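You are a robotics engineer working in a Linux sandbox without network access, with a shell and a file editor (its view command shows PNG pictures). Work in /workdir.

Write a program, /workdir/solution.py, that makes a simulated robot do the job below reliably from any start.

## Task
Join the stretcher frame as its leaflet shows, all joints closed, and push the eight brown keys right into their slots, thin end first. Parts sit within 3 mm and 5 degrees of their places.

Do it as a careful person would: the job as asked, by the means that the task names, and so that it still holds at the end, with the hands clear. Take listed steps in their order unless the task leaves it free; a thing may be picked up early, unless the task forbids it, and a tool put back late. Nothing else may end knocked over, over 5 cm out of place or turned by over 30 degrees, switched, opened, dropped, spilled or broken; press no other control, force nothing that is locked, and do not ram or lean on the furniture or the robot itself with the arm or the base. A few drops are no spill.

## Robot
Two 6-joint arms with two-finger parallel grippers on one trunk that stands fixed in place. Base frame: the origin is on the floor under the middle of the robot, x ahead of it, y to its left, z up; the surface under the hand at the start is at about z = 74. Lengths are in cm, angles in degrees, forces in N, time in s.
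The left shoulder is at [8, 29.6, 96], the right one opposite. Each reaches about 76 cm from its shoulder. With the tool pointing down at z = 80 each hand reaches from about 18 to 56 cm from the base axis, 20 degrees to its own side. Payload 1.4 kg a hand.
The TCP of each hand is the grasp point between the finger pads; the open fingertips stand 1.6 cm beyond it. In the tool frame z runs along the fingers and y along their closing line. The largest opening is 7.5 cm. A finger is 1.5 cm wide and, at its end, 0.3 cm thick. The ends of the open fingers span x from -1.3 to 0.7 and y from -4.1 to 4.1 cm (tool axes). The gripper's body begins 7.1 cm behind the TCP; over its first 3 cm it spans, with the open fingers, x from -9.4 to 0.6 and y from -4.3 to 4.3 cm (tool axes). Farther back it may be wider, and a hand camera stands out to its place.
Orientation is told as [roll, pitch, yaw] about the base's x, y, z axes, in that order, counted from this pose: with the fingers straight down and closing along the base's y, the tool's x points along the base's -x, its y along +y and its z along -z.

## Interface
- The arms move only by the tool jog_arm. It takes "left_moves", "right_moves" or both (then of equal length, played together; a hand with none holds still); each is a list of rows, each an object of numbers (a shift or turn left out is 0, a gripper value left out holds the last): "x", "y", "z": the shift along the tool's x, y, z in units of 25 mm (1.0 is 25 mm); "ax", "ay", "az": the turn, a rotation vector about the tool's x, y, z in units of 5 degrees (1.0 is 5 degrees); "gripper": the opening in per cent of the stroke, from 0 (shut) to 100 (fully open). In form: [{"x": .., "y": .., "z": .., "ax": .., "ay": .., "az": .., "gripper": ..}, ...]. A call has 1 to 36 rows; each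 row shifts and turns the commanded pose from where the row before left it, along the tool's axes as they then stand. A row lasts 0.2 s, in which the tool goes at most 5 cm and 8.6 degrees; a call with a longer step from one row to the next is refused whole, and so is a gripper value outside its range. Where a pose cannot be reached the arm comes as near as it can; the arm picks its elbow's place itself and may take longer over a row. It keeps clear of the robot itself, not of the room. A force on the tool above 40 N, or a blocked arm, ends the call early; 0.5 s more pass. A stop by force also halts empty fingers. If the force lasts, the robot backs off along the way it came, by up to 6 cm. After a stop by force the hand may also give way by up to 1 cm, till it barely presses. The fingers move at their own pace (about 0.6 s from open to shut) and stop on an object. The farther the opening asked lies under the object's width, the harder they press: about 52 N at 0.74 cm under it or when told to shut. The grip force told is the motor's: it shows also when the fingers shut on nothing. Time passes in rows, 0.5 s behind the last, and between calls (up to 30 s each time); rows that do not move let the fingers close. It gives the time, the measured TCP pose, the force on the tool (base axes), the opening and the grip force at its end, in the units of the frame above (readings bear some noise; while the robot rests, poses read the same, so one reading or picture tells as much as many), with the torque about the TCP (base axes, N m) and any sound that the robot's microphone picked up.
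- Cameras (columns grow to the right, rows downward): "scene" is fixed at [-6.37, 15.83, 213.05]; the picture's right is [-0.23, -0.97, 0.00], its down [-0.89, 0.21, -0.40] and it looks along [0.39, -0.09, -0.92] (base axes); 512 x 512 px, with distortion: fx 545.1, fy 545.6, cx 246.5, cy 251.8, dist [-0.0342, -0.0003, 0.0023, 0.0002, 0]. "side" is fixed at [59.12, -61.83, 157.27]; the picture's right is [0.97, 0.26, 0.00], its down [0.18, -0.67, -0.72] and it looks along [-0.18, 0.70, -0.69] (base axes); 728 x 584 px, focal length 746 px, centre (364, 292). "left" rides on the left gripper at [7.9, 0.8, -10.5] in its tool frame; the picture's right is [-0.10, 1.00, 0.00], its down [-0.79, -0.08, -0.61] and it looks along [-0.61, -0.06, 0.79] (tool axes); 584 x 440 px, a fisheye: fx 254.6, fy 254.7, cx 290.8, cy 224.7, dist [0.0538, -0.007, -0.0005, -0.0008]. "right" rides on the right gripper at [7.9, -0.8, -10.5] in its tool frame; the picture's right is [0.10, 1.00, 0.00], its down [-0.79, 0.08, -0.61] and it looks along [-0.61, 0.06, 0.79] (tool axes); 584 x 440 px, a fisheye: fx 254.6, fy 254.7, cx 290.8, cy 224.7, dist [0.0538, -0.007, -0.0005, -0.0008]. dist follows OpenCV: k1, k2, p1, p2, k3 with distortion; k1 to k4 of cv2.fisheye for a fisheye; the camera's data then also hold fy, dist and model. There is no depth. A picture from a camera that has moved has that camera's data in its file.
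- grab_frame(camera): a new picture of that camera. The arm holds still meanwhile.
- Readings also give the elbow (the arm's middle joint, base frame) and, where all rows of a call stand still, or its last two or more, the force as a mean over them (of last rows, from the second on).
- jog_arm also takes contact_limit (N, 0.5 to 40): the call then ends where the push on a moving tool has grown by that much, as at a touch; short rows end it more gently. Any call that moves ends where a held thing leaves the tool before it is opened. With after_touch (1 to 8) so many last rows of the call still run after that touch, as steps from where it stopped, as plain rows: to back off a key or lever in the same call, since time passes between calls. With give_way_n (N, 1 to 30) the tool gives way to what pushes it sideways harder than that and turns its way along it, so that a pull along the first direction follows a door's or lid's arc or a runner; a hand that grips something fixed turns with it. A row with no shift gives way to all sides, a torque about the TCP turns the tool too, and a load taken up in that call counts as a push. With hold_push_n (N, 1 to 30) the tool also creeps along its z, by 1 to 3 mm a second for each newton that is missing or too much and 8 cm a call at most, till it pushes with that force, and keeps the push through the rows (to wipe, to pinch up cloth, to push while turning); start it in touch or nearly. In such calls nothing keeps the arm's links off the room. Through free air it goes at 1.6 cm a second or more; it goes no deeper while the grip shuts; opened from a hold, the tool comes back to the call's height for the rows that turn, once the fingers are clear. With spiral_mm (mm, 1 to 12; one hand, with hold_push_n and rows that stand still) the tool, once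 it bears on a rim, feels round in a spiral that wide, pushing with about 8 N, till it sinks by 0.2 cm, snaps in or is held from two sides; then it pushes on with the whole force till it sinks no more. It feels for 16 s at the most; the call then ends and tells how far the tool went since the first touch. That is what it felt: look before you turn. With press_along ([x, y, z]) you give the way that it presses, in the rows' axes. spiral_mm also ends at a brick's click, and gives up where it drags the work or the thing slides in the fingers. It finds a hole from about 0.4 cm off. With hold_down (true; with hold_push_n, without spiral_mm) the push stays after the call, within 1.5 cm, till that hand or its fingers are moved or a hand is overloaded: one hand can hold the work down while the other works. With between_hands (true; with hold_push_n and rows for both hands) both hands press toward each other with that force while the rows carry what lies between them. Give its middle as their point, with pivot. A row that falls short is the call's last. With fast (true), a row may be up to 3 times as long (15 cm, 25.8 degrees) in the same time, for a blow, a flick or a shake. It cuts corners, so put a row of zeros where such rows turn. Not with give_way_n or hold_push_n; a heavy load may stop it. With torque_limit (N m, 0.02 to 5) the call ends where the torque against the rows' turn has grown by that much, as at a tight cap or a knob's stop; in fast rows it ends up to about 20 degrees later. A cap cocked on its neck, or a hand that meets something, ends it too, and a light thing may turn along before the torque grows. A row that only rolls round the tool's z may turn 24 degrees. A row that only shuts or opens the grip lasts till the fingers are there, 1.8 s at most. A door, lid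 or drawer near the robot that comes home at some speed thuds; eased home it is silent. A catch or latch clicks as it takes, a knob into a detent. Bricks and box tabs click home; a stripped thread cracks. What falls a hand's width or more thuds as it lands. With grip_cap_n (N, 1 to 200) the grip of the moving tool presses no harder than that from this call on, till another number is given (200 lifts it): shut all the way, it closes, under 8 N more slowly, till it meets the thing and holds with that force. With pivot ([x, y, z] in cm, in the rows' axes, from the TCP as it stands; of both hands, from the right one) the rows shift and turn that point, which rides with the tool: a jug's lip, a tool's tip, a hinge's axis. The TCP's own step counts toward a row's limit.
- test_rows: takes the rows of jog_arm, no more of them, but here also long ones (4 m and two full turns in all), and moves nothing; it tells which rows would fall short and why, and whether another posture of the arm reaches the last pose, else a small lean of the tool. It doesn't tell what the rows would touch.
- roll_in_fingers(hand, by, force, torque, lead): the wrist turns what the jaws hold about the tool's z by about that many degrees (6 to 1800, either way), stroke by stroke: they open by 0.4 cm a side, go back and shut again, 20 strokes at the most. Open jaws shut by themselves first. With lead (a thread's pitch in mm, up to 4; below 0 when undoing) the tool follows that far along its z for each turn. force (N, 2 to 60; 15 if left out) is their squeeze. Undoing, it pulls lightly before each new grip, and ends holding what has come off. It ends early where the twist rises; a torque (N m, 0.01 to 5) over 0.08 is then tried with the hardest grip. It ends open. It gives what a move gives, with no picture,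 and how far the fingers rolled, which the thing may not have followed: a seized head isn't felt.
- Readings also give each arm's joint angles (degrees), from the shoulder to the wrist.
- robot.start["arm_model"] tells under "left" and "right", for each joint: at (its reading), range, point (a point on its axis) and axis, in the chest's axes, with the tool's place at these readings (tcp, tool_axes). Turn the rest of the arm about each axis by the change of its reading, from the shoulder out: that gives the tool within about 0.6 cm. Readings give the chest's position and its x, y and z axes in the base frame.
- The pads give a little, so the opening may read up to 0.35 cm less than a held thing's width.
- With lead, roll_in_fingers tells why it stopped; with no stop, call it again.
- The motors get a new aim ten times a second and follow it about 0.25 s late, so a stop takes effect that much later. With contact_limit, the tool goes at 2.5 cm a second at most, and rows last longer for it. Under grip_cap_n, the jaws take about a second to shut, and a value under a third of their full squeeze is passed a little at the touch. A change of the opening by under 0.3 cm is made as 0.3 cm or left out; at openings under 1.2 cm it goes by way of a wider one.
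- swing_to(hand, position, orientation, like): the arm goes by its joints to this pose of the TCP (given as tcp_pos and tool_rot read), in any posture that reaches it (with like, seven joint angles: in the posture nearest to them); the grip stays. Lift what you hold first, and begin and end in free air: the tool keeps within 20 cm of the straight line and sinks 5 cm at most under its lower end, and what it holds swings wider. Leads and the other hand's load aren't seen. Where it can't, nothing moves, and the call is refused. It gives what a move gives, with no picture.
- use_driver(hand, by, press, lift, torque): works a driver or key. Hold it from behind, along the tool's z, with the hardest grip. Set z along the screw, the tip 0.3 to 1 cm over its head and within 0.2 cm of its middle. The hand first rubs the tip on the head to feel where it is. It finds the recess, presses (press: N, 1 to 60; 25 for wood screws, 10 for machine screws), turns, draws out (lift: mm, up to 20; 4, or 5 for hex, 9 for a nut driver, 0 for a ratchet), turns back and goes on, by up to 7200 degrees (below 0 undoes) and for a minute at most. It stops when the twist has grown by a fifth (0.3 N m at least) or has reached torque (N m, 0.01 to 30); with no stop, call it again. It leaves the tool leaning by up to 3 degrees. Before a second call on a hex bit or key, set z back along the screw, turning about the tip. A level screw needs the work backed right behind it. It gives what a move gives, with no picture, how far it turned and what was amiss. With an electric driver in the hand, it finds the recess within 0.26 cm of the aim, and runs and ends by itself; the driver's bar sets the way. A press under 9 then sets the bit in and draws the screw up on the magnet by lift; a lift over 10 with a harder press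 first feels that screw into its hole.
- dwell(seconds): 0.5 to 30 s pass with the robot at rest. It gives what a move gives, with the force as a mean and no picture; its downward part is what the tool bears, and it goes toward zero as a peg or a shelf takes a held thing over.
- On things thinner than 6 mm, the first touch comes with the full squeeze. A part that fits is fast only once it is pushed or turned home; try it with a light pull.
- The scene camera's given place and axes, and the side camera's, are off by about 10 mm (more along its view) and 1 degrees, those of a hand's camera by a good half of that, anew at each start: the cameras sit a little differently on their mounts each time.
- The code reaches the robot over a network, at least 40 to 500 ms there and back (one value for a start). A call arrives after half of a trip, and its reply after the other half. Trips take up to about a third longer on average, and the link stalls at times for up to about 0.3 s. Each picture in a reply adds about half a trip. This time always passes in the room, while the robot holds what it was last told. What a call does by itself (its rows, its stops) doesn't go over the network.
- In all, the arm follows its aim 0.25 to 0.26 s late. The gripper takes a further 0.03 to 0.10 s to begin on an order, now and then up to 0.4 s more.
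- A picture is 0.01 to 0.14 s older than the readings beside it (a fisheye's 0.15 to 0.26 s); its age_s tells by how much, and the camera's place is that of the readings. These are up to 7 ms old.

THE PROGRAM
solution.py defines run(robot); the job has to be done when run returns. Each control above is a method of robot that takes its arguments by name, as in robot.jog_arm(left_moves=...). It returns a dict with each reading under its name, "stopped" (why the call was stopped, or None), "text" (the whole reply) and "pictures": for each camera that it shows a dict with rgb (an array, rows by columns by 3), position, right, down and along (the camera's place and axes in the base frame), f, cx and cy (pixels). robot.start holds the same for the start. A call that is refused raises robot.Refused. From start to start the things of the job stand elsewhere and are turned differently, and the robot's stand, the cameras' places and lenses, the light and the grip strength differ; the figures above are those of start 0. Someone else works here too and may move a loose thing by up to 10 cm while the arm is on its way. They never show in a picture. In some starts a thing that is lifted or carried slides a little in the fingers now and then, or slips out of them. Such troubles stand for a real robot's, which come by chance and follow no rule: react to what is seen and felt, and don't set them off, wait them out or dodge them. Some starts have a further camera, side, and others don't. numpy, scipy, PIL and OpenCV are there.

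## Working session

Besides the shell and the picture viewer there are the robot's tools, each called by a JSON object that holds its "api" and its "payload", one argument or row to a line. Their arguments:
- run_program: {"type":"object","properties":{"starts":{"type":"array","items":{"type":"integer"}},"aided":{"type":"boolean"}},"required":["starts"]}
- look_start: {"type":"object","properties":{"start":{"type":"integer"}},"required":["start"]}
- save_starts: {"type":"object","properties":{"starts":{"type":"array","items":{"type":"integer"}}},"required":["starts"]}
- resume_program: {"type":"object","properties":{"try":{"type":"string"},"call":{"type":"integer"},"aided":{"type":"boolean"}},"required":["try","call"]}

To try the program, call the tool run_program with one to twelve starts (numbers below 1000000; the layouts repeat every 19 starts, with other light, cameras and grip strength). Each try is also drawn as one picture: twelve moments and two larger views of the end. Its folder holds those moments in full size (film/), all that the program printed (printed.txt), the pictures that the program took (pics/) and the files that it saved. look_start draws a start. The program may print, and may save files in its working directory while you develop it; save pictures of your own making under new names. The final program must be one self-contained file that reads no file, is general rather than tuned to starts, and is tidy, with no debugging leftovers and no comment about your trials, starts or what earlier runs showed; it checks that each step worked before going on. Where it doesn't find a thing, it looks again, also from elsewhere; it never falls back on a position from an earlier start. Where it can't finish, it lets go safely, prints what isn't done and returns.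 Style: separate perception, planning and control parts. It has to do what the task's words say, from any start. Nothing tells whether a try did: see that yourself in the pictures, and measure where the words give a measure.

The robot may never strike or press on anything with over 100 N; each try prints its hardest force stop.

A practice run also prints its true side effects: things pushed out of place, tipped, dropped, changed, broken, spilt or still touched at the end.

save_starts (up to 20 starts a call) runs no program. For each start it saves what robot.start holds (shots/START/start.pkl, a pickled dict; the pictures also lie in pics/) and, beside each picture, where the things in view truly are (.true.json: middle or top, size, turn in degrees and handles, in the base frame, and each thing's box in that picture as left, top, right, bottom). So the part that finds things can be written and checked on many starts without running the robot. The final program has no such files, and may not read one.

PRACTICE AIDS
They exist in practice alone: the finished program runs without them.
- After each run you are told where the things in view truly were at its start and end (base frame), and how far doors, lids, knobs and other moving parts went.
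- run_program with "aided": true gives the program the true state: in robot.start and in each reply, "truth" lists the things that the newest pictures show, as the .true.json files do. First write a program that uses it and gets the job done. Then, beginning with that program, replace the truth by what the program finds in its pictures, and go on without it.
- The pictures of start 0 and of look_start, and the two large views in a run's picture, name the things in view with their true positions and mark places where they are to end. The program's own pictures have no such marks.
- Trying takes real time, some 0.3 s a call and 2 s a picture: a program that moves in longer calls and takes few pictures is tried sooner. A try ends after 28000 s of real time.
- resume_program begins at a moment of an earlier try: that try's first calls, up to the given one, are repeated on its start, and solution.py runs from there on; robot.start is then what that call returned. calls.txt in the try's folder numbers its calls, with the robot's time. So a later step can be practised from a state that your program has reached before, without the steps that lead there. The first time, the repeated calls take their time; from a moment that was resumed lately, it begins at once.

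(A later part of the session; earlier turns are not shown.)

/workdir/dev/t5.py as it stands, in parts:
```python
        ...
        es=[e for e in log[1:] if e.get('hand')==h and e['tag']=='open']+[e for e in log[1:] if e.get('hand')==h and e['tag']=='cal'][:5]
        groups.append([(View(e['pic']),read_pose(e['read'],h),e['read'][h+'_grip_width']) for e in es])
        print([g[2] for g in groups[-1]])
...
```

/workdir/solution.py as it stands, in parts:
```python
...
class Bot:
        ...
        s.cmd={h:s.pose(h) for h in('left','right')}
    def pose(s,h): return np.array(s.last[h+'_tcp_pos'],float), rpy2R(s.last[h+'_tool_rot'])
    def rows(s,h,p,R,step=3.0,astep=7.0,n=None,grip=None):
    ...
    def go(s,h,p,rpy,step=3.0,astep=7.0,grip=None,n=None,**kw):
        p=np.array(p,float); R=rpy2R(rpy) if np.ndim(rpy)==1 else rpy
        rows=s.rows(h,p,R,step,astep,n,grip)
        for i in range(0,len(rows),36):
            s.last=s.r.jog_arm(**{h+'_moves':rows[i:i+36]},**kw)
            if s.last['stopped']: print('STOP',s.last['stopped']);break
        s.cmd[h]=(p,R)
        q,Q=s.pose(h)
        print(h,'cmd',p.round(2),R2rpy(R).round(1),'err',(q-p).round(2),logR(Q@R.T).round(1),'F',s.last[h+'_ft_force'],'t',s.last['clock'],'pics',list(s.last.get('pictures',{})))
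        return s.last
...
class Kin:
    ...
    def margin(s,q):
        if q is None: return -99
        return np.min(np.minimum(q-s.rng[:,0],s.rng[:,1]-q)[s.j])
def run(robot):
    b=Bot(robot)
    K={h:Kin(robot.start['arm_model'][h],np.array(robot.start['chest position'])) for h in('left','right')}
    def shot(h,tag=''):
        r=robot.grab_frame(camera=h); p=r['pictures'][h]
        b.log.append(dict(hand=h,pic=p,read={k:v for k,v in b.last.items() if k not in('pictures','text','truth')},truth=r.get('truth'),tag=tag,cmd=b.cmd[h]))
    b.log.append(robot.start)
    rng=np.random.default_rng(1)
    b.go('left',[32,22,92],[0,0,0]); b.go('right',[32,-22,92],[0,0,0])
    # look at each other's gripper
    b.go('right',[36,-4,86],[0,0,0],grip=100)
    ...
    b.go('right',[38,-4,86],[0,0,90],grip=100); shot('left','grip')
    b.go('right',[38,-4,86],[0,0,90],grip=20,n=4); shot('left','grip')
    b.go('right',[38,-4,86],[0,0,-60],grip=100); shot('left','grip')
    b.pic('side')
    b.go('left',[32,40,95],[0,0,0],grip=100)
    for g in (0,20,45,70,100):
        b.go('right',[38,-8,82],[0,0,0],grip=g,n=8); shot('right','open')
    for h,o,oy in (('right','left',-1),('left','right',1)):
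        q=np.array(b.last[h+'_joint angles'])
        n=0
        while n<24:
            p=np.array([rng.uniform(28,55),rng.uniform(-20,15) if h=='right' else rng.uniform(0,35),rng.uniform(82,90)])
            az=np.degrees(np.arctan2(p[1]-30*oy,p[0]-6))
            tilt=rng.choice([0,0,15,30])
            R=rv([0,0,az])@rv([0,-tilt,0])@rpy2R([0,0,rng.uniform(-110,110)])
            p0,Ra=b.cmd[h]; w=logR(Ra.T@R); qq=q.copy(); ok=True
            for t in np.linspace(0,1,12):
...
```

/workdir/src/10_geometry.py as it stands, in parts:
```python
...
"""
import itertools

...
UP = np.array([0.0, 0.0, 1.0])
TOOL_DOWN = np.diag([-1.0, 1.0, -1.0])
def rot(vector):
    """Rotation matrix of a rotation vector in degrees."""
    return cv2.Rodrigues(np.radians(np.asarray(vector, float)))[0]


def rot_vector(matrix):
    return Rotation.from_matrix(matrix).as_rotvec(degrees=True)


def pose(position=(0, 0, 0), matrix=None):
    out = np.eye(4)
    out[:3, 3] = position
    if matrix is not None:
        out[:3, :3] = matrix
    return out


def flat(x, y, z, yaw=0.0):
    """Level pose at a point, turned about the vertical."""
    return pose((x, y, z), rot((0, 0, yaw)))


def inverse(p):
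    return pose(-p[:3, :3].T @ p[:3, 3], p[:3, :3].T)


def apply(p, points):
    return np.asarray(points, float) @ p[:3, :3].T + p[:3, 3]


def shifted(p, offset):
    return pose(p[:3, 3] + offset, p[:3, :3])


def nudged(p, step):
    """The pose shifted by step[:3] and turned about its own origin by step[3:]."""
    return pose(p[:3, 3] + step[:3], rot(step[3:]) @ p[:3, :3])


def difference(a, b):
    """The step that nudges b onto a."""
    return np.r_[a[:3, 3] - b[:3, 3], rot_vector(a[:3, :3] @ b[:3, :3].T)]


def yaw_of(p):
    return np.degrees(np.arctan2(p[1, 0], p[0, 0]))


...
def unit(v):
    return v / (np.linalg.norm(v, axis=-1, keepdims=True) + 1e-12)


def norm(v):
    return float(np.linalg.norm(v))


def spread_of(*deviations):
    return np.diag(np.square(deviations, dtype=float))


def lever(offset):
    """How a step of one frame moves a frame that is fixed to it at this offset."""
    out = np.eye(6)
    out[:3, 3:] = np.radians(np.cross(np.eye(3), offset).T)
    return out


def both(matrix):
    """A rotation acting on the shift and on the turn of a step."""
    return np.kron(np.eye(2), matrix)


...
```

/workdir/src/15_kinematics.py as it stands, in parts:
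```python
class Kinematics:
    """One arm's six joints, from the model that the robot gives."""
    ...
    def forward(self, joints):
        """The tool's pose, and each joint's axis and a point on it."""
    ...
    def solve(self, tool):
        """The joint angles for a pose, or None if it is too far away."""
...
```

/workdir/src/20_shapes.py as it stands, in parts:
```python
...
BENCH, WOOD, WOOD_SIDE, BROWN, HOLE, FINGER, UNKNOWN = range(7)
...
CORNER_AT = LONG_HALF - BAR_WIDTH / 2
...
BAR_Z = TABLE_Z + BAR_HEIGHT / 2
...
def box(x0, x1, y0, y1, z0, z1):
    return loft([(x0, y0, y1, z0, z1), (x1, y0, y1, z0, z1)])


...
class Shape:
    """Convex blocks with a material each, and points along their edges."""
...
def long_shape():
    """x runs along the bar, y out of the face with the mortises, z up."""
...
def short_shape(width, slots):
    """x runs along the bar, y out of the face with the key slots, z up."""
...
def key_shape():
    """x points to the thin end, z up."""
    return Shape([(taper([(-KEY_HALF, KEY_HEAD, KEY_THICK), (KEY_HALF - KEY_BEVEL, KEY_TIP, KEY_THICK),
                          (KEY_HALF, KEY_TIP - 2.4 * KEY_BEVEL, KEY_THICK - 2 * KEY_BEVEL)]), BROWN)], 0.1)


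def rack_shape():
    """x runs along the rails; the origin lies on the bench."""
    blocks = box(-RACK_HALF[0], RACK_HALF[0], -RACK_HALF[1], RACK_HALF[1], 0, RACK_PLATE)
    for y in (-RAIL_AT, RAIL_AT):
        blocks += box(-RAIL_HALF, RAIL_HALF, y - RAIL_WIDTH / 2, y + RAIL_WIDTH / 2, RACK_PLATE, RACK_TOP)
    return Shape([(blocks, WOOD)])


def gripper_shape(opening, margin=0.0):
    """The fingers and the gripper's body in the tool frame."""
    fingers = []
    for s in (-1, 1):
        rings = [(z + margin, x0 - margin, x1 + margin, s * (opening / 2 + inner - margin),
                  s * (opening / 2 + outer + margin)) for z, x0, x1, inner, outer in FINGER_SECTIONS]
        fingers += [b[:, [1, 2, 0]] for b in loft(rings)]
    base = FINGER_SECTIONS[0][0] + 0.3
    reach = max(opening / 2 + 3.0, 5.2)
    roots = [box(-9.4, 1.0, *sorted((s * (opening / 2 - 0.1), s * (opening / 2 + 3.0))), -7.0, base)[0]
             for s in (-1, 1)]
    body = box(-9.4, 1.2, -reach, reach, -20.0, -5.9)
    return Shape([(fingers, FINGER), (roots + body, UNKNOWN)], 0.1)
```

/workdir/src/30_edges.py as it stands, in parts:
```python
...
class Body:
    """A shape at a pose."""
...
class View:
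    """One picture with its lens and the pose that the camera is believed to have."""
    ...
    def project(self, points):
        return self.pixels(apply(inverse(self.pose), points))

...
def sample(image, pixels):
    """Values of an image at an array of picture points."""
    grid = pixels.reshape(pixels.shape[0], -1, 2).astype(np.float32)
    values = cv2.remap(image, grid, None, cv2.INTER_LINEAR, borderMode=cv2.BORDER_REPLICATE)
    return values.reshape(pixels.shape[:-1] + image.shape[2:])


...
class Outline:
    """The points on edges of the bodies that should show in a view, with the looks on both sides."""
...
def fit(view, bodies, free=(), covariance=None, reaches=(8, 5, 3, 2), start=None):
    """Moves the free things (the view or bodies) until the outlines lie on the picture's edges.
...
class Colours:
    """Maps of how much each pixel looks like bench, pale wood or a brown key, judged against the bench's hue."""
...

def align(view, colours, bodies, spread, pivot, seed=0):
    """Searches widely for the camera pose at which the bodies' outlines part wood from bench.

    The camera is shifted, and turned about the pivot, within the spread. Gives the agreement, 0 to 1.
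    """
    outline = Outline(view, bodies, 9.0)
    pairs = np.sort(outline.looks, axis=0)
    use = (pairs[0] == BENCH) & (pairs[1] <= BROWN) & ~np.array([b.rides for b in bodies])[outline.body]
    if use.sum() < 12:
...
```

```bash
cd /workdir; python3 - <<'E'
s=open('src/30_edges.py').read()
a=s.index('def align(')
s=s[:a]+'''def align(view, colours, bodies, group, spread, pivot):
    """Searches widely for the motion of a group of bodies that makes their outline part wood from bench.

    The group is shifted, and turned about the pivot, within the spread. Gives the motion as a pose.
    """
    outline = Outline(view, bodies, 8.0)
    pairs = np.sort(outline.looks, axis=0)
    use = (pairs[0] == BENCH) & (pairs[1] <= BROWN) & np.array([b in group for b in bodies])[outline.body]
    if use.sum() < 12:
        return np.eye(4)
    points = apply(view.pose, outline.points(view, bodies)[use])
    inward = outline.normals[use] * np.where(outline.looks[0, use] == BENCH, 1, -1)[:, None]
    contrast = colours.wood - colours.bench
    random = np.random.default_rng(0)
    spread = np.maximum(spread, 1e-4)
    steps, width = np.zeros((1, 6)), spread.copy()
    for count, blur in ((1200, 7), (500, 6), (400, 5), (300, 4), (300, 3), (300, 2.5), (200, 2), (200, 2)):
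        blur = blur if view.fisheye else max(blur / 2, 1.5)
        image = cv2.GaussianBlur(contrast, (0, 0), blur)
        drawn = steps[random.integers(len(steps), size=count)] + random.normal(size=(count, 6)) * width
        steps = np.vstack([steps, drawn])
        turns = Rotation.from_rotvec(-steps[:, 3:], degrees=True).as_matrix()
        pixels = view.project((points - pivot) @ turns + pivot + steps[:, None, :3])
        score = (sample(image, pixels + blur * inward) - sample(image, pixels - blur * inward)).mean(1)
        steps = steps[np.argsort(0.003 * ((steps / spread) ** 2).sum(1) - score)[:12]]
        width = width * 0.6
    return pose(pivot + steps[0, :3], rot(steps[0, 3:])) @ pose(-pivot)


'''
open('src/30_edges.py','w').write(s)
E
cat > src/40_world.py <<'E'
# ======================================================================================
# Perception: one Kalman filter over the arms' errors, the fixed camera and the parts
# ======================================================================================

HANDS = ("left", "right")
ON_BENCH = (0.0, 0.0, 0.003, 0.02, 0.02, 0.0)


class Thing(Body):
    """A part that the filter follows. While a hand holds it, grip is its pose in that tool's frame."""

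    def __init__(self, kind, shape, where):
        super().__init__(shape, where)
        self.kind = kind
        self.holder = self.grip = self.state = None


class HandModel:
    """Where a tool truly is, as a linear function of unknown joint offsets, sag, play and mounting errors."""

    SPREAD = np.concatenate([[0.8, 0.8, 0.8, 1.6, 1.6, 1.6],      # joint offsets
                             [0.05, 0.06, 0.3, 0.3],              # sag under gravity
                             [0.04] * 6,                          # play
                             [0.15, 0.15, 0.15, 0.3, 0.3, 0.3],   # tool
                             [1.0, 1.0, 0.3, 0.2, 0.2, 0.9],      # arm's base
                             [0.06, 0.06],                        # link lengths
                             [0.05, 0.05, 0.04, 0.1, 0.1, 0.1]])  # what changes from place to place

    def __init__(self, kinematics):
        self.kinematics = kinematics
        self.values = np.zeros(len(self.SPREAD))
        self.values[10:16] = -0.06
        self.play = np.zeros(6)
        self.joints = self.reading = self.state = None
        self.mount = None
        self.opening = 7.5

    def follow(self, joints):
        """Notes on which side of its play each joint lies."""
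        if self.joints is not None:
            self.play = np.clip(self.play + (joints - self.joints) / 0.1, -1, 1)
        self.joints = joints

    def effects(self, reading, joints):
        _, axes, points = self.kinematics.forward(joints)
        tcp, matrix = reading[:3, 3], reading[:3, :3]
        turns = np.vstack([np.radians(np.cross(axes, tcp - points).T), axes.T])
        loads = (((points[1] + points[2]) / 2, 1.3, 1), ((points[2] + points[3]) / 2, 1.0, 2),
                 (points[4], 0.6, 3), (apply(reading, (-4, 0, -10)), 1.0, 5))
        torque = [sum(mass * axes[j] @ np.cross(centre - points[j], -0.0981 * UP)
                      for centre, mass, last in loads if j <= last) for j in range(1, 5)]
        links = np.vstack([unit(np.diff(points[1:4], axis=0)).T, np.zeros((3, 2))])
        return np.hstack([turns, turns[:, 1:5] * torque, turns * self.play, both(matrix),
                          lever(tcp - points[0]), links, np.eye(6)])

    @property
    def tool(self):
        return nudged(self.reading, self.effects(self.reading, self.joints) @ self.values)

    def reading_for(self, tool):
        """The reading at which the tool will truly have this pose, and its joint angles (None: out of reach)."""
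        reading, joints = tool, self.joints
        for _ in range(3):
            solved = self.kinematics.solve(reading)
            joints = joints if solved is None else solved
            reading = nudged(tool, -self.effects(reading, joints) @ self.values)
        return reading, self.kinematics.solve(reading)

    def bulk(self):
        """Rough shapes of the whole arm, to know what it hides from other cameras."""
        _, _, points = self.kinematics.forward(self.joints)
        tool = self.tool
        bodies = [Body(gripper_shape(round(self.opening, 1), 0.3), tool, traced=False),
                  Body(WRIST_SHAPE, tool, traced=False)]
        for a, b in zip(points[1:3], points[2:4]):
            x = unit(b - a)
            y = unit(np.cross(UP, x))
            bodies.append(Body(LINK_SHAPE, pose((a + b) / 2, np.stack([x, y, np.cross(x, y)], 1)), traced=False))
        return bodies


WRIST_SHAPE = Shape([(box(-11, 2, -6, 6, -28, -12) + box(0, 10, -2.5, 2.5, -16, -8.5), UNKNOWN)], 5.0)
LINK_SHAPE = Shape([(box(-17, 17, -4.5, 4.5, -5, 5), UNKNOWN)], 5.0)


class World:
    """What is believed about the arms and the parts, with one joint covariance."""

    def __init__(self, start):
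        self.covariance = np.zeros((0, 0))
        chest = pose(start["chest position"], Rotation.from_matrix(np.array(start["chest axes"]).T).as_matrix())
        self.hands = {name: HandModel(Kinematics(start["arm_model"][name], chest)) for name in HANDS}
        for hand in self.hands.values():
            hand.state = self.extend(spread_of(*hand.SPREAD))
        self.scene_pose = View(start["pictures"]["scene"]).told
        self.scene_state = self.extend(spread_of(0.8, 0.8, 1.3, 0.7, 0.7, 0.7))
        self.things = []
        self.read(start)

    def extend(self, block):
        old, new = len(self.covariance), len(block)
        self.covariance = np.pad(self.covariance, (0, new))
        self.covariance[old:, old:] = block
        return slice(old, old + new)

    def add(self, thing, spread):
        thing.state = self.extend(spread_of(*spread))
        self.things.append(thing)
        return thing

    def read(self, readings):
        """Takes in the readings after a move."""
        for name, hand in self.hands.items():
            turn = Rotation.from_euler("xyz", readings[name + "_tool_rot"], degrees=True).as_matrix()
            reading = pose(readings[name + "_tcp_pos"], turn @ TOOL_DOWN)
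            if hand.reading is not None:
                step = difference(reading, hand.reading)
                kept = np.exp(-norm(step[:3]) / 8 - norm(step[3:]) / 25)
                local = slice(hand.state.stop - 6, hand.state.stop)
                hand.values[-6:] *= kept
                self.covariance[local] *= kept
                self.covariance[:, local] *= kept
                self.covariance[local, local] += (1 - kept ** 2) * spread_of(*hand.SPREAD[-6:])
            joints = hand.kinematics.solve(reading)
            if joints is None or hand.kinematics.margin(joints) < 0:
                joints = np.array(readings[name + "_joint angles"])[hand.kinematics.used]
            hand.reading, hand.opening = reading, readings[name + "_grip_width"]
            hand.follow(joints)
        self.carry()

    def carry(self):
        for thing in self.things:
            if thing.holder:
                thing.pose = thing.holder.tool @ thing.grip

    def through_hand(self, hand, point):
        """How the state moves a frame that rides on a tool."""
        rows = np.zeros((6, len(self.covariance)))
        rows[:, hand.state] = lever(point - hand.tool[:3, 3]) @ hand.effects(hand.reading, hand.joints)
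        return rows

    def dependence(self, thing):
        """How the state moves a thing."""
        if thing.holder is None:
            return np.eye(len(self.covariance))[thing.state]
        rows = self.through_hand(thing.holder, thing.pose[:3, 3])
        rows[:, thing.state] = both(thing.holder.tool[:3, :3])
        return rows

    def deviation(self, thing):
        rows = self.dependence(thing)
        return np.sqrt(np.diag(rows @ self.covariance @ rows.T))

    def restate(self, thing, rows):
        change = np.eye(len(self.covariance))
        change[thing.state] = rows
        self.covariance = change @ self.covariance @ change.T

    def attach(self, things, hand):
        for thing in things:
            rows = self.dependence(thing) - self.through_hand(hand, thing.pose[:3, 3])
            self.restate(thing, both(hand.tool[:3, :3].T) @ rows)
            thing.holder, thing.grip = hand, inverse(hand.tool) @ thing.pose

    def detach(self, things):
        for thing in things:
            if thing.holder:
                self.restate(thing, self.dependence(thing))
                thing.holder = thing.grip = None

    def loosen(self, things, spread, frame=None):
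        """The things may have moved together by this spread, told in a frame (else about their middle)."""
        if frame is None:
            frame = pose(np.mean([t.pose[:3, 3] for t in things], 0))
        effect = np.zeros((len(self.covariance), 6))
        for thing in things:
            axes = thing.holder.tool[:3, :3].T if thing.holder else np.eye(3)
            effect[thing.state] = both(axes) @ lever(thing.pose[:3, 3] - frame[:3, 3]) @ both(frame[:3, :3])
        self.covariance += effect @ spread_of(*spread) @ effect.T

    def put(self, thing, where, spread):
        """Forgets what was known of a loose thing's pose and takes this one."""
        self.covariance[thing.state] = self.covariance[:, thing.state] = 0
        self.covariance[thing.state, thing.state] = spread_of(*spread)
        thing.pose, thing.holder, thing.grip = where, None, None

    def correct(self, step):
        for hand in self.hands.values():
            hand.values += step[hand.state]
        self.scene_pose = nudged(self.scene_pose, step[self.scene_state])
        for thing in self.things:
            if thing.holder:
                thing.grip = nudged(thing.grip, step[thing.state])
            else:
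                thing.pose = nudged(thing.pose, step[thing.state])
        self.carry()

    def measure(self, rows, surprise, spread):
        """Takes in a direct measurement: rows times the state's error is surprise."""
        gain = self.covariance @ rows.T @ np.linalg.inv(rows @ self.covariance @ rows.T + spread_of(*spread))
        self.covariance = self.covariance - gain @ rows @ self.covariance
        self.correct(gain @ surprise)

    def rest(self, things, height=BAR_Z):
        """These things lie level at this height."""
        for thing in things:
            level = flat(*thing.pose[:2, 3], height, yaw_of(thing.pose))
            self.measure(self.dependence(thing)[2:5], difference(level, thing.pose)[2:5], (0.005, 0.05, 0.05))

    def calibrate_mount(self, name, picture):
        """Finds how the hand's camera sits on the tool from the outline of the fingers."""
        hand, view = self.hands[name], View(picture)
        fingers = Body(gripper_shape(round(hand.opening, 1)), inverse(view.told) @ hand.reading, rides=True)
        nominal = fingers.pose
        if hand.mount is not None:
            fingers.pose = inverse(hand.mount)
        fit(view, [fingers], [fingers], spread_of(0.5, 0.5, 0.7, 0.3, 0.3, 0.3),
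            (25, 15, 8, 4, 2, 2) if hand.mount is None else (6, 4, 2, 2), [nominal])
        hand.mount = inverse(fingers.pose)
        return fingers.share

    def view_of(self, camera, picture):
        """The view, how the state moves its camera, and the bodies that only hide things from it."""
        covers = [b for name, hand in self.hands.items() if name != camera for b in hand.bulk()]
        if camera not in self.hands:
            return View(picture, self.scene_pose), np.eye(len(self.covariance))[self.scene_state], covers
        hand = self.hands[camera]
        view = View(picture, hand.tool @ hand.mount)
        own = Body(gripper_shape(round(hand.opening, 1), 0.05), inverse(hand.mount), rides=True, traced=False)
        return view, self.through_hand(hand, view.pose[:3, 3]), covers + [own]

    def observe(self, camera, picture):
        """Takes in a picture. Gives the view and the things that should show in it but aren't where believed."""
        view, camera_rows, covers = self.view_of(camera, picture)
        believed = {thing: thing.pose for thing in [view] + self.things}
        colours = Colours(view)
        bodies = self.things + covers
        sway = np.sqrt(np.diag(camera_rows @ self.covariance @ camera_rows.T))
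        if sway[3:].max() > 0.5 and self.things:
            pivot = self.hands[camera].tool[:3, 3] if view.fisheye else view.pose[:3, 3]
            loose = [thing for thing in self.things if not thing.holder]
            view.pose = inverse(align(view, colours, bodies, loose, 1.3 * sway, pivot)) @ view.pose
        aligned = view.pose
        counts = np.bincount(Outline(view, bodies).body, minlength=len(bodies))
        seen = [thing for thing, count in zip(self.things, counts) if count >= 6]
        astray = []
        for thing in self.things:
            thing.traced = thing in seen
        while seen:
            free = [view] + seen
            rows = np.vstack([camera_rows] + [self.dependence(thing) for thing in seen])
            blur = 1.0 if view.fisheye else 4.0
            noise = np.concatenate([(0.01, 0.01, 0.01, 0.03, 0.03, 0.03)] +
                                   [blur * np.array((0.012, 0.012, 0.008, 0.08, 0.08, 0.08))] * len(seen))
            prior = rows @ self.covariance @ rows.T + spread_of(*noise)
            reaches = (12, 8, 5, 3, 2) if view.fisheye else (5, 3, 2, 2)
            after, view.outline = fit(view, bodies, free, prior, reaches, [believed[thing] for thing in free])
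            step = np.concatenate([difference(thing.pose, believed[thing]) for thing in free])
            for thing in seen:
                thing.pose = believed[thing]
            poor = [thing for thing in seen if thing.share < 0.55 and thing.shown >= 6]
            if not poor:
                gain = self.covariance @ rows.T @ np.linalg.inv(prior)
                self.covariance = self.covariance - gain @ (prior - after) @ gain.T
                self.covariance = (self.covariance + self.covariance.T) / 2
                self.correct(gain @ step)
                break
            tally = {thing: (thing.shown, thing.matched) for thing in poor}
            astray += tally.items()
            seen = [thing for thing in seen if thing not in poor]
            view.pose = aligned
            for thing in poor:
                thing.traced = False
        for thing in self.things:
            if thing not in seen:
                thing.shown = thing.matched = 0
            thing.traced = True
        for thing, counts in astray:
            thing.shown, thing.matched = counts
        view.colours, view.bodies = colours, bodies
        return view, [thing for thing, _ in astray]


E
sed -i 's/^import itertools$/import functools\nimport itertools/' src/10_geometry.py
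sed -i 's/^def gripper_shape(/@functools.cache\ndef gripper_shape(/' src/20_shapes.py
cat > src/50_arm.py <<'E'
# ======================================================================================
# Control
# ======================================================================================

FULL_OPENING = 7.5


class Arm:
    """Moves one tool to true poses; it keeps track of the pose that the motors are told to hold."""

    def __init__(self, robot, world, name):
        self.robot, self.world, self.name = robot, world, name
        self.model = world.hands[name]
        self.command = self.model.reading
        self.force = np.zeros(3)
        self.stopped = None

    @property
    def tool(self):
        return self.model.tool

    @property
    def opening(self):
        return self.model.opening

    def send(self, rows, **options):
        """Plays rows; gives False if the arm stopped early or fell short."""
        for first in range(0, len(rows), 36):
            reply = self.robot.jog_arm(**{self.name + "_moves": rows[first:first + 36]}, **options)
            self.world.read(reply)
            self.force = np.array(reply[self.name + "_ft_force"])
            self.stopped = reply["stopped"] or next((key for key in reply if "out of reach" in key), None)
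            if self.stopped:
                self.command = self.model.reading
                return False
        return True

    def play(self, commands, speed, turn, still=0, **options):
        """Takes the command smoothly through a list of poses, at most speed cm and turn degrees a row."""
        knots = [self.command] + commands
        steps = [difference(b, a) for a, b in zip(knots, knots[1:])]
        marks = np.cumsum([0] + [max(norm(s[:3]) / speed, norm(s[3:]) / turn, 1e-6) for s in steps])
        count = int(np.ceil(marks[-1] + min(marks[-1], 3.0)))
        pace = np.minimum(np.minimum(np.arange(1, count + 1), np.arange(count, 0, -1)), 4.0)
        rows, last = [], self.command
        for mark in np.cumsum(pace) / pace.sum() * marks[-1]:
            k = min(np.searchsorted(marks, mark), len(steps)) - 1
            now = nudged(knots[k], steps[k] * (mark - marks[k]) / (marks[k + 1] - marks[k]))
            local = inverse(last) @ now
            values = np.r_[local[:3, 3] / 2.5, rot_vector(local[:3, :3]) / 5.0]
            rows.append(dict(zip(("x", "y", "z", "ax", "ay", "az"), map(float, values))))
            last = now
        self.command = commands[-1]
        return self.send(rows + [{"x": 0.0}] * still, **options)

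    def move(self, *tools, speed=3.0, turn=7.0, **options):
        """Goes through true tool poses on straight lines."""
        return self.play([self.model.reading_for(tool)[0] for tool in tools], speed, turn, **options)

    def nudge(self, step, speed=1.0, **options):
        """Shifts and turns the command by a step in the base frame."""
        return self.play([nudged(self.command, np.r_[step, np.zeros(6 - len(step))])], speed, 3.0, **options)

    def settle(self, tool, shift=0.06, turn=0.3, tries=4):
        """Works off what the joints' friction leaves between the tool and this pose."""
        for _ in range(tries):
            left = difference(tool, self.tool)
            if norm(left[:3]) < shift and norm(left[3:]) < turn:
                return True
            if not self.nudge(0.9 * left):
                return False
        return False

    def grip(self, opening, force=200.0):
        """Sets the opening; with opening 0 it squeezes with that force."""
        row = {"gripper": float(100 * np.clip(opening / FULL_OPENING, 0, 1))}
        self.send([row] + [{"x": 0.0}] * (5 if force < 200 else 1), grip_cap_n=float(force))
        return self.opening


E
cat > dev/devtools.py <<'E'
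import pickle,time,json,io,os,sys,traceback
np.set_printoptions(precision=2,suppress=True,linewidth=200)
LOG=open('log.txt','w',buffering=1)
def say(*a): print(*a,file=LOG)
def true_pose(t):
    n=t['name'];x,y,z=t['centre'];a=t['yaw']
    if n=='stamped stretcher bar': return 'long',flat(x,y,BAR_Z,a+180)
    if n=='long stretcher bar': return 'long',flat(x,y,BAR_Z,a+180)
    if n=='short stretcher bar': return 'short',flat(x,y,BAR_Z,a-90)
    if n=='cross brace': return 'brace',flat(x,y,BAR_Z,a+90)
    if n=='canvas key': return 'key',flat(x,y,75.87,a+90)
    if n=='key rest': return 'rack',flat(x,y,74,a+90)
    return None,None
class Spy:
    def __init__(s,robot): s.robot=robot;s.n=0;s.start=robot.start;s.Refused=robot.Refused;s.last=robot.start;s.truth=None
    def __getattr__(s,name):
        f=getattr(s.robot,name)
        def g(**k):
            s.n+=1;r=f(**k);s.truth=r.get('truth') or s.truth
            if name=='jog_arm':
                s.last=r;h='left' if 'left_moves' in k else 'right'
                extra=[l for l in r['text'].split('\n') if not l.startswith(('left_','right_','chest','clock','left joints','right joints'))]
                say(f"   #{s.n} {h[0]} n={len(k[h+'_moves'])} t={r['clock']} p={r[h+'_tcp_pos']} r={r[h+'_tool_rot']} F={r[h+'_ft_force']} w={r[h+'_grip_width']} g={r[h+'_grip_force']}",{a:b for a,b in k.items() if 'moves' not in a} or '',extra or '')
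            return r
        return g
def dump(view,name):
    im=cv2.resize(view.rgb.astype(np.uint8)[...,::-1],None,fx=2,fy=2,interpolation=cv2.INTER_CUBIC)
    o=getattr(view,'outline',None)
    if o is not None and hasattr(o,'target'):
        for p,k in zip(o.target-o.error[:,None]*o.normals,o.good):
            cv2.circle(im,tuple(np.rint(((p+.5)*2-.5)*16).astype(int).tolist()),14,(255,0,0) if k else (0,0,255),-1,cv2.LINE_AA,4)
    os.makedirs('fit',exist_ok=True);cv2.imwrite(f'fit/{name}.jpg',im)
def pp(p): 
    e=Rotation.from_matrix(p[:3,:3]).as_euler('xyz',degrees=True);return f'[{p[0,3]:.2f} {p[1,3]:.2f} {p[2,3]:.2f} | {e[0]:.1f} {e[1]:.1f} {e[2]:.1f}]'
E
cat > dev/ex4.py <<'E'
def down(p,yaw,lean=(0,0,0)): return pose(p,rot(lean)@rot((0,0,yaw))@TOOL_DOWN)
def run(robot):
    robot=Spy(robot);W=World(robot.start);A={h:Arm(robot,W,h) for h in HANDS};L,R=A['left'],A['right']
    SH=dict(long=long_shape(),short=short_shape(3.2,1),brace=short_shape(2.6,0),key=key_shape(),rack=rack_shape())
    for t in robot.start['truth']:
        k,p=true_pose(t)
        if k: W.add(Thing(k,SH[k],p),(.1,.1,.003,.02,.02,.5))
    for h in HANDS: say(W.calibrate_mount(h,robot.start['pictures'][h]))
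    def look(h):
        t=time.time();v,bad=W.observe(h,robot.grab_frame(camera=h)['pictures'][h]);dump(v,f'{robot.n:03d}_{h}')
        say(f'look {robot.n} {h}',[(t.kind[0],t.matched,t.shown) for t in W.things if t.shown and t.kind!='key'],'bad',[b.kind for b in bad],f'{time.time()-t:.1f}s')
    for h in HANDS: W.observe(h,robot.start['pictures'][h])
    L.move(down((30,40,92),0))
    for p,y in(((40,-12,86),-40),((42,-5,85),80),((38,0,84),10),((44,-10,83),40)): R.move(down(p,y));look('right')
    R.move(down((30,-25,92),0))
    for p,y in(((42,25,86),50),((40,15,84),-20),((42,10,85),-90),((35,5,84),-60)): L.move(down(p,y));look('left')
    L.move(down((30,30,92),0))
    long,short=W.things[1],W.things[2]
    # grasp the short bar, camera toward the robot
    R.move(down((45,-2,83),yaw_of(short.pose)));look('right');say(pp(short.pose))
    G=pose((-1.5,0,0.3),TOOL_DOWN)
    R.grip(5.5);R.move(shifted(short.pose@G,(0,0,4)));look('right');R.move(short.pose@G,speed=1.5);R.settle(short.pose@G);say('err',difference(R.tool,short.pose@G));look('right')
    R.grip(0);W.attach([short],R.model);W.loosen([short],(.1,.15,.05,.5,.5,1),R.tool);look('right');say(pp(short.pose),pp(short.grip))
    def goal(gap,z=0): return long.pose@flat(-CORNER_AT*np.sign(-long.pose[1,0])*-1*-1,1.6+6.8+gap,z,90)
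    g=long.pose@flat(CORNER_AT*np.sign(-long.pose[1,0]),0,0);say(pp(g))
    def goal(gap,z=0): return long.pose@flat(CORNER_AT*np.sign(-long.pose[1,0]),1.6+6.8+gap,z,90)
    R.move(shifted(R.tool,(0,0,.5)),speed=.5)
    R.move(goal(3.2,.5)@inverse(short.grip),speed=1.5);look('right');say(pp(inverse(goal(0))@short.pose))
    for i in range(2):
        T=goal(2.6,.03)@inverse(short.grip);R.move(T,speed=.5);R.settle(T);look('right');say('rel',pp(inverse(goal(0))@short.pose),pp(short.grip))
    d=-goal(0)[:3,0]
    for i in range(8):
        R.nudge(d*.4);W.loosen([long],(.2,.2,0,0,0,1));W.loosen([short],(.05,.02,.05,.2,.5,.2),R.tool);look('right');say('rel',pp(inverse(goal(0))@short.pose),'long',pp(long.pose))
    pickle.dump((W,robot.n),open('w.pkl','wb')) if False else None
E
cat src/*.py dev/devtools.py dev/ex4.py > solution.py
```

```text
(no output)
```

{"api": "run_program", "payload": {
  "starts": [14],
  "aided": true
}}

```text
start 14: the program ran to its end; ended at 80 s after 58 calls; force stops 0; side effects: none; picture: runs/006_start14/film.png
truly, at the start (base frame, cm): stamped stretcher bar middle [62.6, 10.1, 75.7], turned -92.0 degrees; long stretcher bar middle [31.0, 9.9, 75.7], turned 92.0 degrees; short stretcher bar middle [47.4, -0.1, 75.7], turned 63.0 degrees; short stretcher bar middle [45.4, 30.0, 75.7], turned 121.0 degrees; cross brace middle [48.4, 19.1, 75.7], turned -100.0 degrees; canvas key middle [39.8, -18.7, 75.9], turned -174.0 degrees; canvas key middle [40.7, -26.7, 75.9], turned -174.0 degrees; canvas key middle [45.0, -18.2, 75.9], turned -174.0 degrees; canvas key middle [45.9, -26.1, 75.9], turned -174.0 degrees; canvas key middle [50.2, -17.6, 75.9], turned -174.0 degrees; canvas key middle [51.1, -25.5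, 75.9], turned -174.0 degrees; canvas key middle [55.3, -17.0, 75.9], turned -174.0 degrees; canvas key middle [56.2, -24.9, 75.9], turned -174.0 degrees; key rest middle [48.1, -22.3, 74.8], turned -84.0 degrees; green small tube middle [49.4, -45.4, 75.4], turned -90.0 degrees; black small tube middle [54.6, -45.4, 75.4], turned -90.0 degrees
truly, at the end (base frame, cm): stamped stretcher bar middle [62.6, 10.1, 75.7], turned -92.0 degrees; long stretcher bar middle [31.0, 9.9, 75.7], turned 92.0 degrees; short stretcher bar middle [44.0, -10.9, 75.7], turned 93.0 degrees; short stretcher bar middle [45.4, 30.0, 75.7], turned 121.0 degrees; cross brace middle [48.4, 19.1, 75.7], turned -100.0 degrees; canvas key middle [39.8, -18.7, 75.9], turned -174.0 degrees; canvas key middle [40.7, -26.7, 75.9], turned -174.0 degrees; canvas key middle [45.0, -18.2, 75.9], turned -174.0 degrees; canvas key middle [45.9, -26.1, 75.9], turned -174.0 degrees; canvas key middle [50.2, -17.6, 75.9], turned -174.0 degrees; canvas key middle [51.1, -25.5, 75.9], turned -174.0 degrees; canvas key middle [55.3, -17.0, 75.9], turned -174.0 degrees; canvas key middle [56.2, -24.9, 75.9], turned -174.0 degrees; key rest middle [48.1, -22.3, 74.8], turned -84.0 degrees; dipper cup middle [34.0, 51.5, 75.7], turned 90.0 degrees; dipper cup middle [42.0, 51.5, 75.7], turned 90.0 degrees
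```

```bash
cd /workdir; cat runs/006*/log.txt | cut -c1-190
```

```text
0.968503937007874
0.9369369369369369
   #1 l n=14 t=4.1 p=[29.88, 40.11, 91.9] r=[0.0, -1.5, 0.9] F=[-0.6, -0.1, -0.9] w=7.5 g=0.0  
   #2 r n=10 t=6.8 p=[39.84, -11.73, 86.02] r=[1.7, -0.9, -41.3] F=[-1.2, -1.1, 0.7] w=7.5 g=0.0  
look 3 right [('l', 151, 151), ('l', 39, 39), ('s', 169, 177), ('b', 41, 44), ('r', 238, 261)] bad [] 1.3s
   #4 r n=21 t=12.2 p=[41.77, -4.48, 85.01] r=[-1.4, -1.6, 77.8] F=[-1.0, -1.3, -0.9] w=7.5 g=0.1  
look 5 right [('l', 154, 157), ('l', 150, 157), ('s', 0, 140), ('r', 154, 174)] bad ['short'] 1.7s
   #6 r n=14 t=16.4 p=[37.41, 0.84, 83.81] r=[1.3, -1.7, 8.6] F=[-1.9, -1.0, -1.2] w=7.5 g=0.1  
look 7 right [('l', 249, 249), ('s', 0, 122), ('s', 72, 76), ('b', 57, 58), ('r', 249, 288)] bad ['short'] 1.1s
   #8 r n=8 t=19.3 p=[43.72, -9.08, 83.04] r=[-0.3, -2.5, 37.9] F=[-1.4, -0.5, 0.2] w=7.5 g=0.0  
look 9 right [('l', 225, 273), ('s', 0, 120), ('s', 13, 13), ('r', 254, 310)] bad ['short'] 1.3s
   #10 r n=11 t=22.8 p=[30.1, -24.81, 91.72] r=[0.3, -2.4, -1.4] F=[0.7, 0.1, -0.6] w=7.5 g=0.0  
   #11 l n=11 t=25.7 p=[41.99, 24.92, 86.1] r=[-2.0, -0.3, 50.5] F=[-0.7, 0.5, -0.7] w=7.5 g=0.0  
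look 12 left [('l', 229, 229), ('l', 115, 145), ('s', 0, 81), ('s', 145, 154), ('b', 116, 117)] bad ['short'] 1.3s
   #13 l n=14 t=29.7 p=[39.85, 14.62, 83.89] r=[-1.2, -1.8, -18.9] F=[-2.5, 0.8, 0.8] w=7.5 g=0.0  
look 14 left [('l', 71, 71), ('l', 209, 209), ('s', 0, 63), ('s', 118, 128), ('b', 90, 99), ('r', 107, 114)] bad ['short'] 1.2s
   #15 l n=14 t=33.8 p=[41.53, 9.5, 84.79] r=[0.8, -1.9, -89.0] F=[0.6, -0.8, -0.8] w=7.5 g=0.0  
look 16 left [('l', 211, 211), ('l', 218, 224), ('s', 0, 111), ('b', 159, 162), ('r', 21, 28)] bad ['short'] 1.4s
   #17 l n=8 t=36.6 p=[34.48, 4.32, 83.9] r=[-0.3, -1.9, -59.7] F=[0.4, -0.1, 0.2] w=7.5 g=0.0  
look 18 left [('l', 180, 180), ('l', 139, 139), ('s', 0, 51), ('b', 161, 166), ('r', 55, 56)] bad ['short'] 1.0s
   #19 l n=13 t=40.5 p=[29.92, 29.92, 91.63] r=[-0.5, -1.8, 0.3] F=[-0.1, -0.2, -1.4] w=7.5 g=0.0  
   #20 r n=13 t=43.8 p=[44.99, -1.17, 83.17] r=[2.7, -1.3, -28.7] F=[-3.0, -2.4, -0.6] w=7.5 g=0.0  
look 21 right [('l', 192, 193), ('l', 86, 123), ('s', 0, 203), ('b', 136, 143), ('r', 172, 192)] bad ['short'] 1.1s
[47.37 -0.07 75.70 | 0.0 -0.0 -27.3]
   #22 r n=2 t=45.6 p=[44.76, -1.23, 82.92] r=[2.4, -1.2, -29.0] F=[1.5, 0.2, -1.2] w=5.49 g=0.2 {'grip_cap_n': 200.0} 
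   #23 r n=3 t=46.9 p=[45.89, 1.75, 80.27] r=[3.1, -1.3, -28.8] F=[-2.9, -2.6, -0.6] w=5.49 g=0.1  
look 24 right [('l', 155, 157), ('l', 102, 129), ('s', 0, 180), ('b', 138, 142), ('r', 205, 215)] bad ['short'] 1.1s
   #25 r n=6 t=49.6 p=[45.87, 1.71, 76.33] r=[2.6, -1.1, -28.9] F=[0.3, 0.1, 0.0] w=5.49 g=0.0  
   #26 r n=1 t=50.6 p=[45.78, 1.68, 75.89] r=[2.5, -1.0, -28.9] F=[1.7, 1.3, 0.2] w=5.49 g=0.0  
   #27 r n=1 t=51.5 p=[45.89, 1.78, 76.01] r=[2.7, -1.1, -28.9] F=[-3.5, -2.7, 0.3] w=5.49 g=0.0  
   #28 r n=1 t=52.4 p=[45.79, 1.78, 75.95] r=[2.6, -1.1, -28.9] F=[1.4, 1.8, 0.2] w=5.49 g=0.0  
   #29 r n=1 t=53.3 p=[45.82, 1.67, 75.95] r=[2.7, -1.0, -29.2] F=[1.1, 0.9, -0.3] w=5.49 g=0.0  
err [-0.1   0.02 -0.11  0.02  0.01 -0.05]
look 30 right [('l', 119, 119), ('l', 112, 129), ('s', 0, 152), ('b', 115, 116), ('r', 209, 216)] bad ['short'] 1.1s
   #31 r n=2 t=55.5 p=[45.77, 1.72, 75.95] r=[2.7, -1.0, -29.3] F=[1.3, 0.5, -1.0] w=0.0 g=43.0 {'grip_cap_n': 200.0} 
look 32 right [('l', 135, 135), ('l', 113, 130), ('s', 0, 126), ('b', 116, 118), ('r', 228, 237)] bad ['short'] 1.1s
[47.37 -0.07 75.70 | 0.0 -0.0 -27.3] [-1.60 0.10 0.09 | -179.9 0.1 179.8]
[31.67 -8.41 75.69 | -0.0 0.0 -88.1]
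   #33 r n=2 t=57.3 p=[45.7, 1.65, 76.31] r=[2.8, -1.0, -29.3] F=[2.8, 2.3, -0.8] w=0.0 g=42.1  
   #34 r n=10 t=60.0 p=[41.59, -7.15, 76.16] r=[1.7, -1.8, -0.3] F=[1.2, 1.4, -0.9] w=0.0 g=42.3  
look 35 right [('l', 54, 55), ('l', 88, 102), ('s', 1, 125), ('s', 21, 21), ('b', 136, 140), ('r', 318, 361)] bad ['short'] 1.3s
[3.23 0.26 0.45 | 0.4 0.2 -0.2]
   #36 r n=4 t=62.2 p=[40.97, -7.34, 75.74] r=[1.5, -1.9, -0.2] F=[1.9, 2.0, -0.5] w=0.0 g=42.8  
   #37 r n=1 t=63.1 p=[40.85, -7.37, 75.71] r=[1.3, -2.1, 0.0] F=[1.4, 1.7, -1.5] w=0.0 g=42.3  
   #38 r n=1 t=64.0 p=[40.84, -7.36, 75.7] r=[1.3, -2.1, 0.0] F=[2.1, 1.3, -0.7] w=0.0 g=42.0  
   #39 r n=1 t=64.9 p=[40.92, -7.4, 75.71] r=[1.3, -2.1, -0.1] F=[-0.5, 0.5, 0.8] w=0.0 g=42.3  
look 40 right [('l', 50, 51), ('l', 101, 101), ('s', 0, 126), ('s', 18, 20), ('b', 131, 135), ('r', 308, 350)] bad ['short'] 1.1s
rel [2.60 -0.07 0.01 | 0.1 -0.0 -0.1] [-1.59 0.10 0.09 | -179.9 0.1 179.8]
   #41 r n=1 t=66.5 p=[40.93, -7.36, 75.74] r=[1.4, -2.1, -0.1] F=[0.0, 0.4, -0.1] w=0.0 g=42.2  
look 42 right [('l', 49, 50), ('l', 101, 101), ('s', 0, 126), ('s', 19, 20), ('b', 131, 135), ('r', 307, 349)] bad ['short'] 1.1s
rel [2.63 -0.05 0.03 | 0.1 -0.1 -0.1] [-1.59 0.10 0.09 | -179.9 0.1 179.8]
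   #43 r n=1 t=68.0 p=[40.61, -7.39, 75.69] r=[1.4, -2.2, 0.1] F=[3.0, 0.5, 2.4] w=0.0 g=42.6  
look 44 right [('l', 49, 50), ('l', 108, 108), ('s', 0, 126), ('s', 22, 22), ('b', 133, 136), ('r', 291, 342)] bad ['short'] 1.2s
rel [2.37 -0.16 -0.01 | 0.1 -0.1 0.0] long [31.04 10.00 75.70 | -0.0 0.0 -88.1]
   #45 r n=1 t=69.7 p=[40.3, -7.35, 75.68] r=[1.3, -2.3, 0.2] F=[2.7, 0.6, 1.0] w=0.0 g=42.2  
look 46 right [('l', 50, 51), ('l', 110, 110), ('s', 0, 112), ('s', 22, 22), ('b', 136, 138), ('r', 295, 333)] bad ['short'] 1.1s
rel [2.07 -0.13 -0.01 | -0.0 -0.2 0.1] long [31.04 10.00 75.70 | -0.0 0.0 -88.1]
   #47 r n=1 t=71.3 p=[39.81, -7.48, 75.7] r=[1.2, -2.1, 0.2] F=[2.8, 1.1, -0.7] w=0.0 g=42.0  
look 48 right [('l', 49, 50), ('l', 125, 125), ('s', 0, 106), ('s', 21, 24), ('b', 135, 136), ('r', 266, 318)] bad ['short'] 1.2s
rel [1.56 -0.23 -0.01 | -0.1 -0.0 0.1] long [31.05 9.99 75.70 | -0.0 0.0 -88.1]
   #49 r n=1 t=72.9 p=[39.37, -7.51, 75.69] r=[1.2, -2.1, 0.1] F=[1.7, 1.5, 0.0] w=0.0 g=42.6  
look 50 right [('l', 48, 48), ('l', 141, 141), ('s', 0, 102), ('s', 25, 26), ('b', 134, 135), ('r', 245, 305)] bad ['short'] 1.2s
rel [1.13 -0.26 -0.02 | -0.2 -0.0 0.0] long [31.04 10.00 75.70 | -0.0 0.0 -88.1]
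   #51 r n=1 t=74.4 p=[38.98, -7.47, 75.68] r=[1.1, -2.1, 0.1] F=[2.2, 0.8, 0.0] w=0.0 g=42.6  
look 52 right [('l', 46, 46), ('l', 143, 143), ('s', 0, 96), ('s', 26, 28), ('b', 134, 135), ('r', 226, 299)] bad ['short'] 1.3s
rel [0.76 -0.22 -0.02 | -0.3 -0.0 -0.0] long [31.04 10.00 75.70 | -0.0 0.0 -88.1]
   #53 r n=1 t=76.0 p=[38.55, -7.56, 75.67] r=[1.0, -1.9, 0.1] F=[1.7, 0.5, 1.1] w=0.0 g=42.6  
look 54 right [('l', 44, 45), ('l', 144, 144), ('s', 0, 75), ('s', 28, 29), ('b', 133, 134), ('r', 217, 291)] bad ['short'] 1.2s
rel [0.28 -0.29 -0.03 | -0.4 0.1 0.0] long [31.07 10.00 75.70 | -0.0 0.0 -88.2]
   #55 r n=1 t=77.6 p=[38.19, -7.55, 75.7] r=[1.1, -2.1, 0.2] F=[1.7, 0.4, 0.7] w=0.0 g=42.4  
look 56 right [('l', 43, 44), ('l', 143, 143), ('s', 0, 58), ('s', 27, 30), ('b', 131, 132), ('r', 216, 284)] bad ['short'] 1.2s
rel [-0.06 -0.28 -0.01 | -0.3 -0.0 0.1] long [31.02 10.00 75.70 | -0.0 0.0 -88.1]
   #57 r n=1 t=79.2 p=[37.76, -7.52, 75.67] r=[1.1, -2.1, 0.2] F=[2.1, 1.3, -0.6] w=0.0 g=42.3  
look 58 right [('l', 41, 42), ('l', 143, 143), ('s', 1, 47), ('s', 34, 34), ('b', 127, 128), ('r', 206, 278)] bad ['short'] 1.2s
rel [-0.45 -0.24 -0.02 | -0.4 -0.1 0.1] long [31.02 10.00 75.70 | -0.0 0.0 -88.1]
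```

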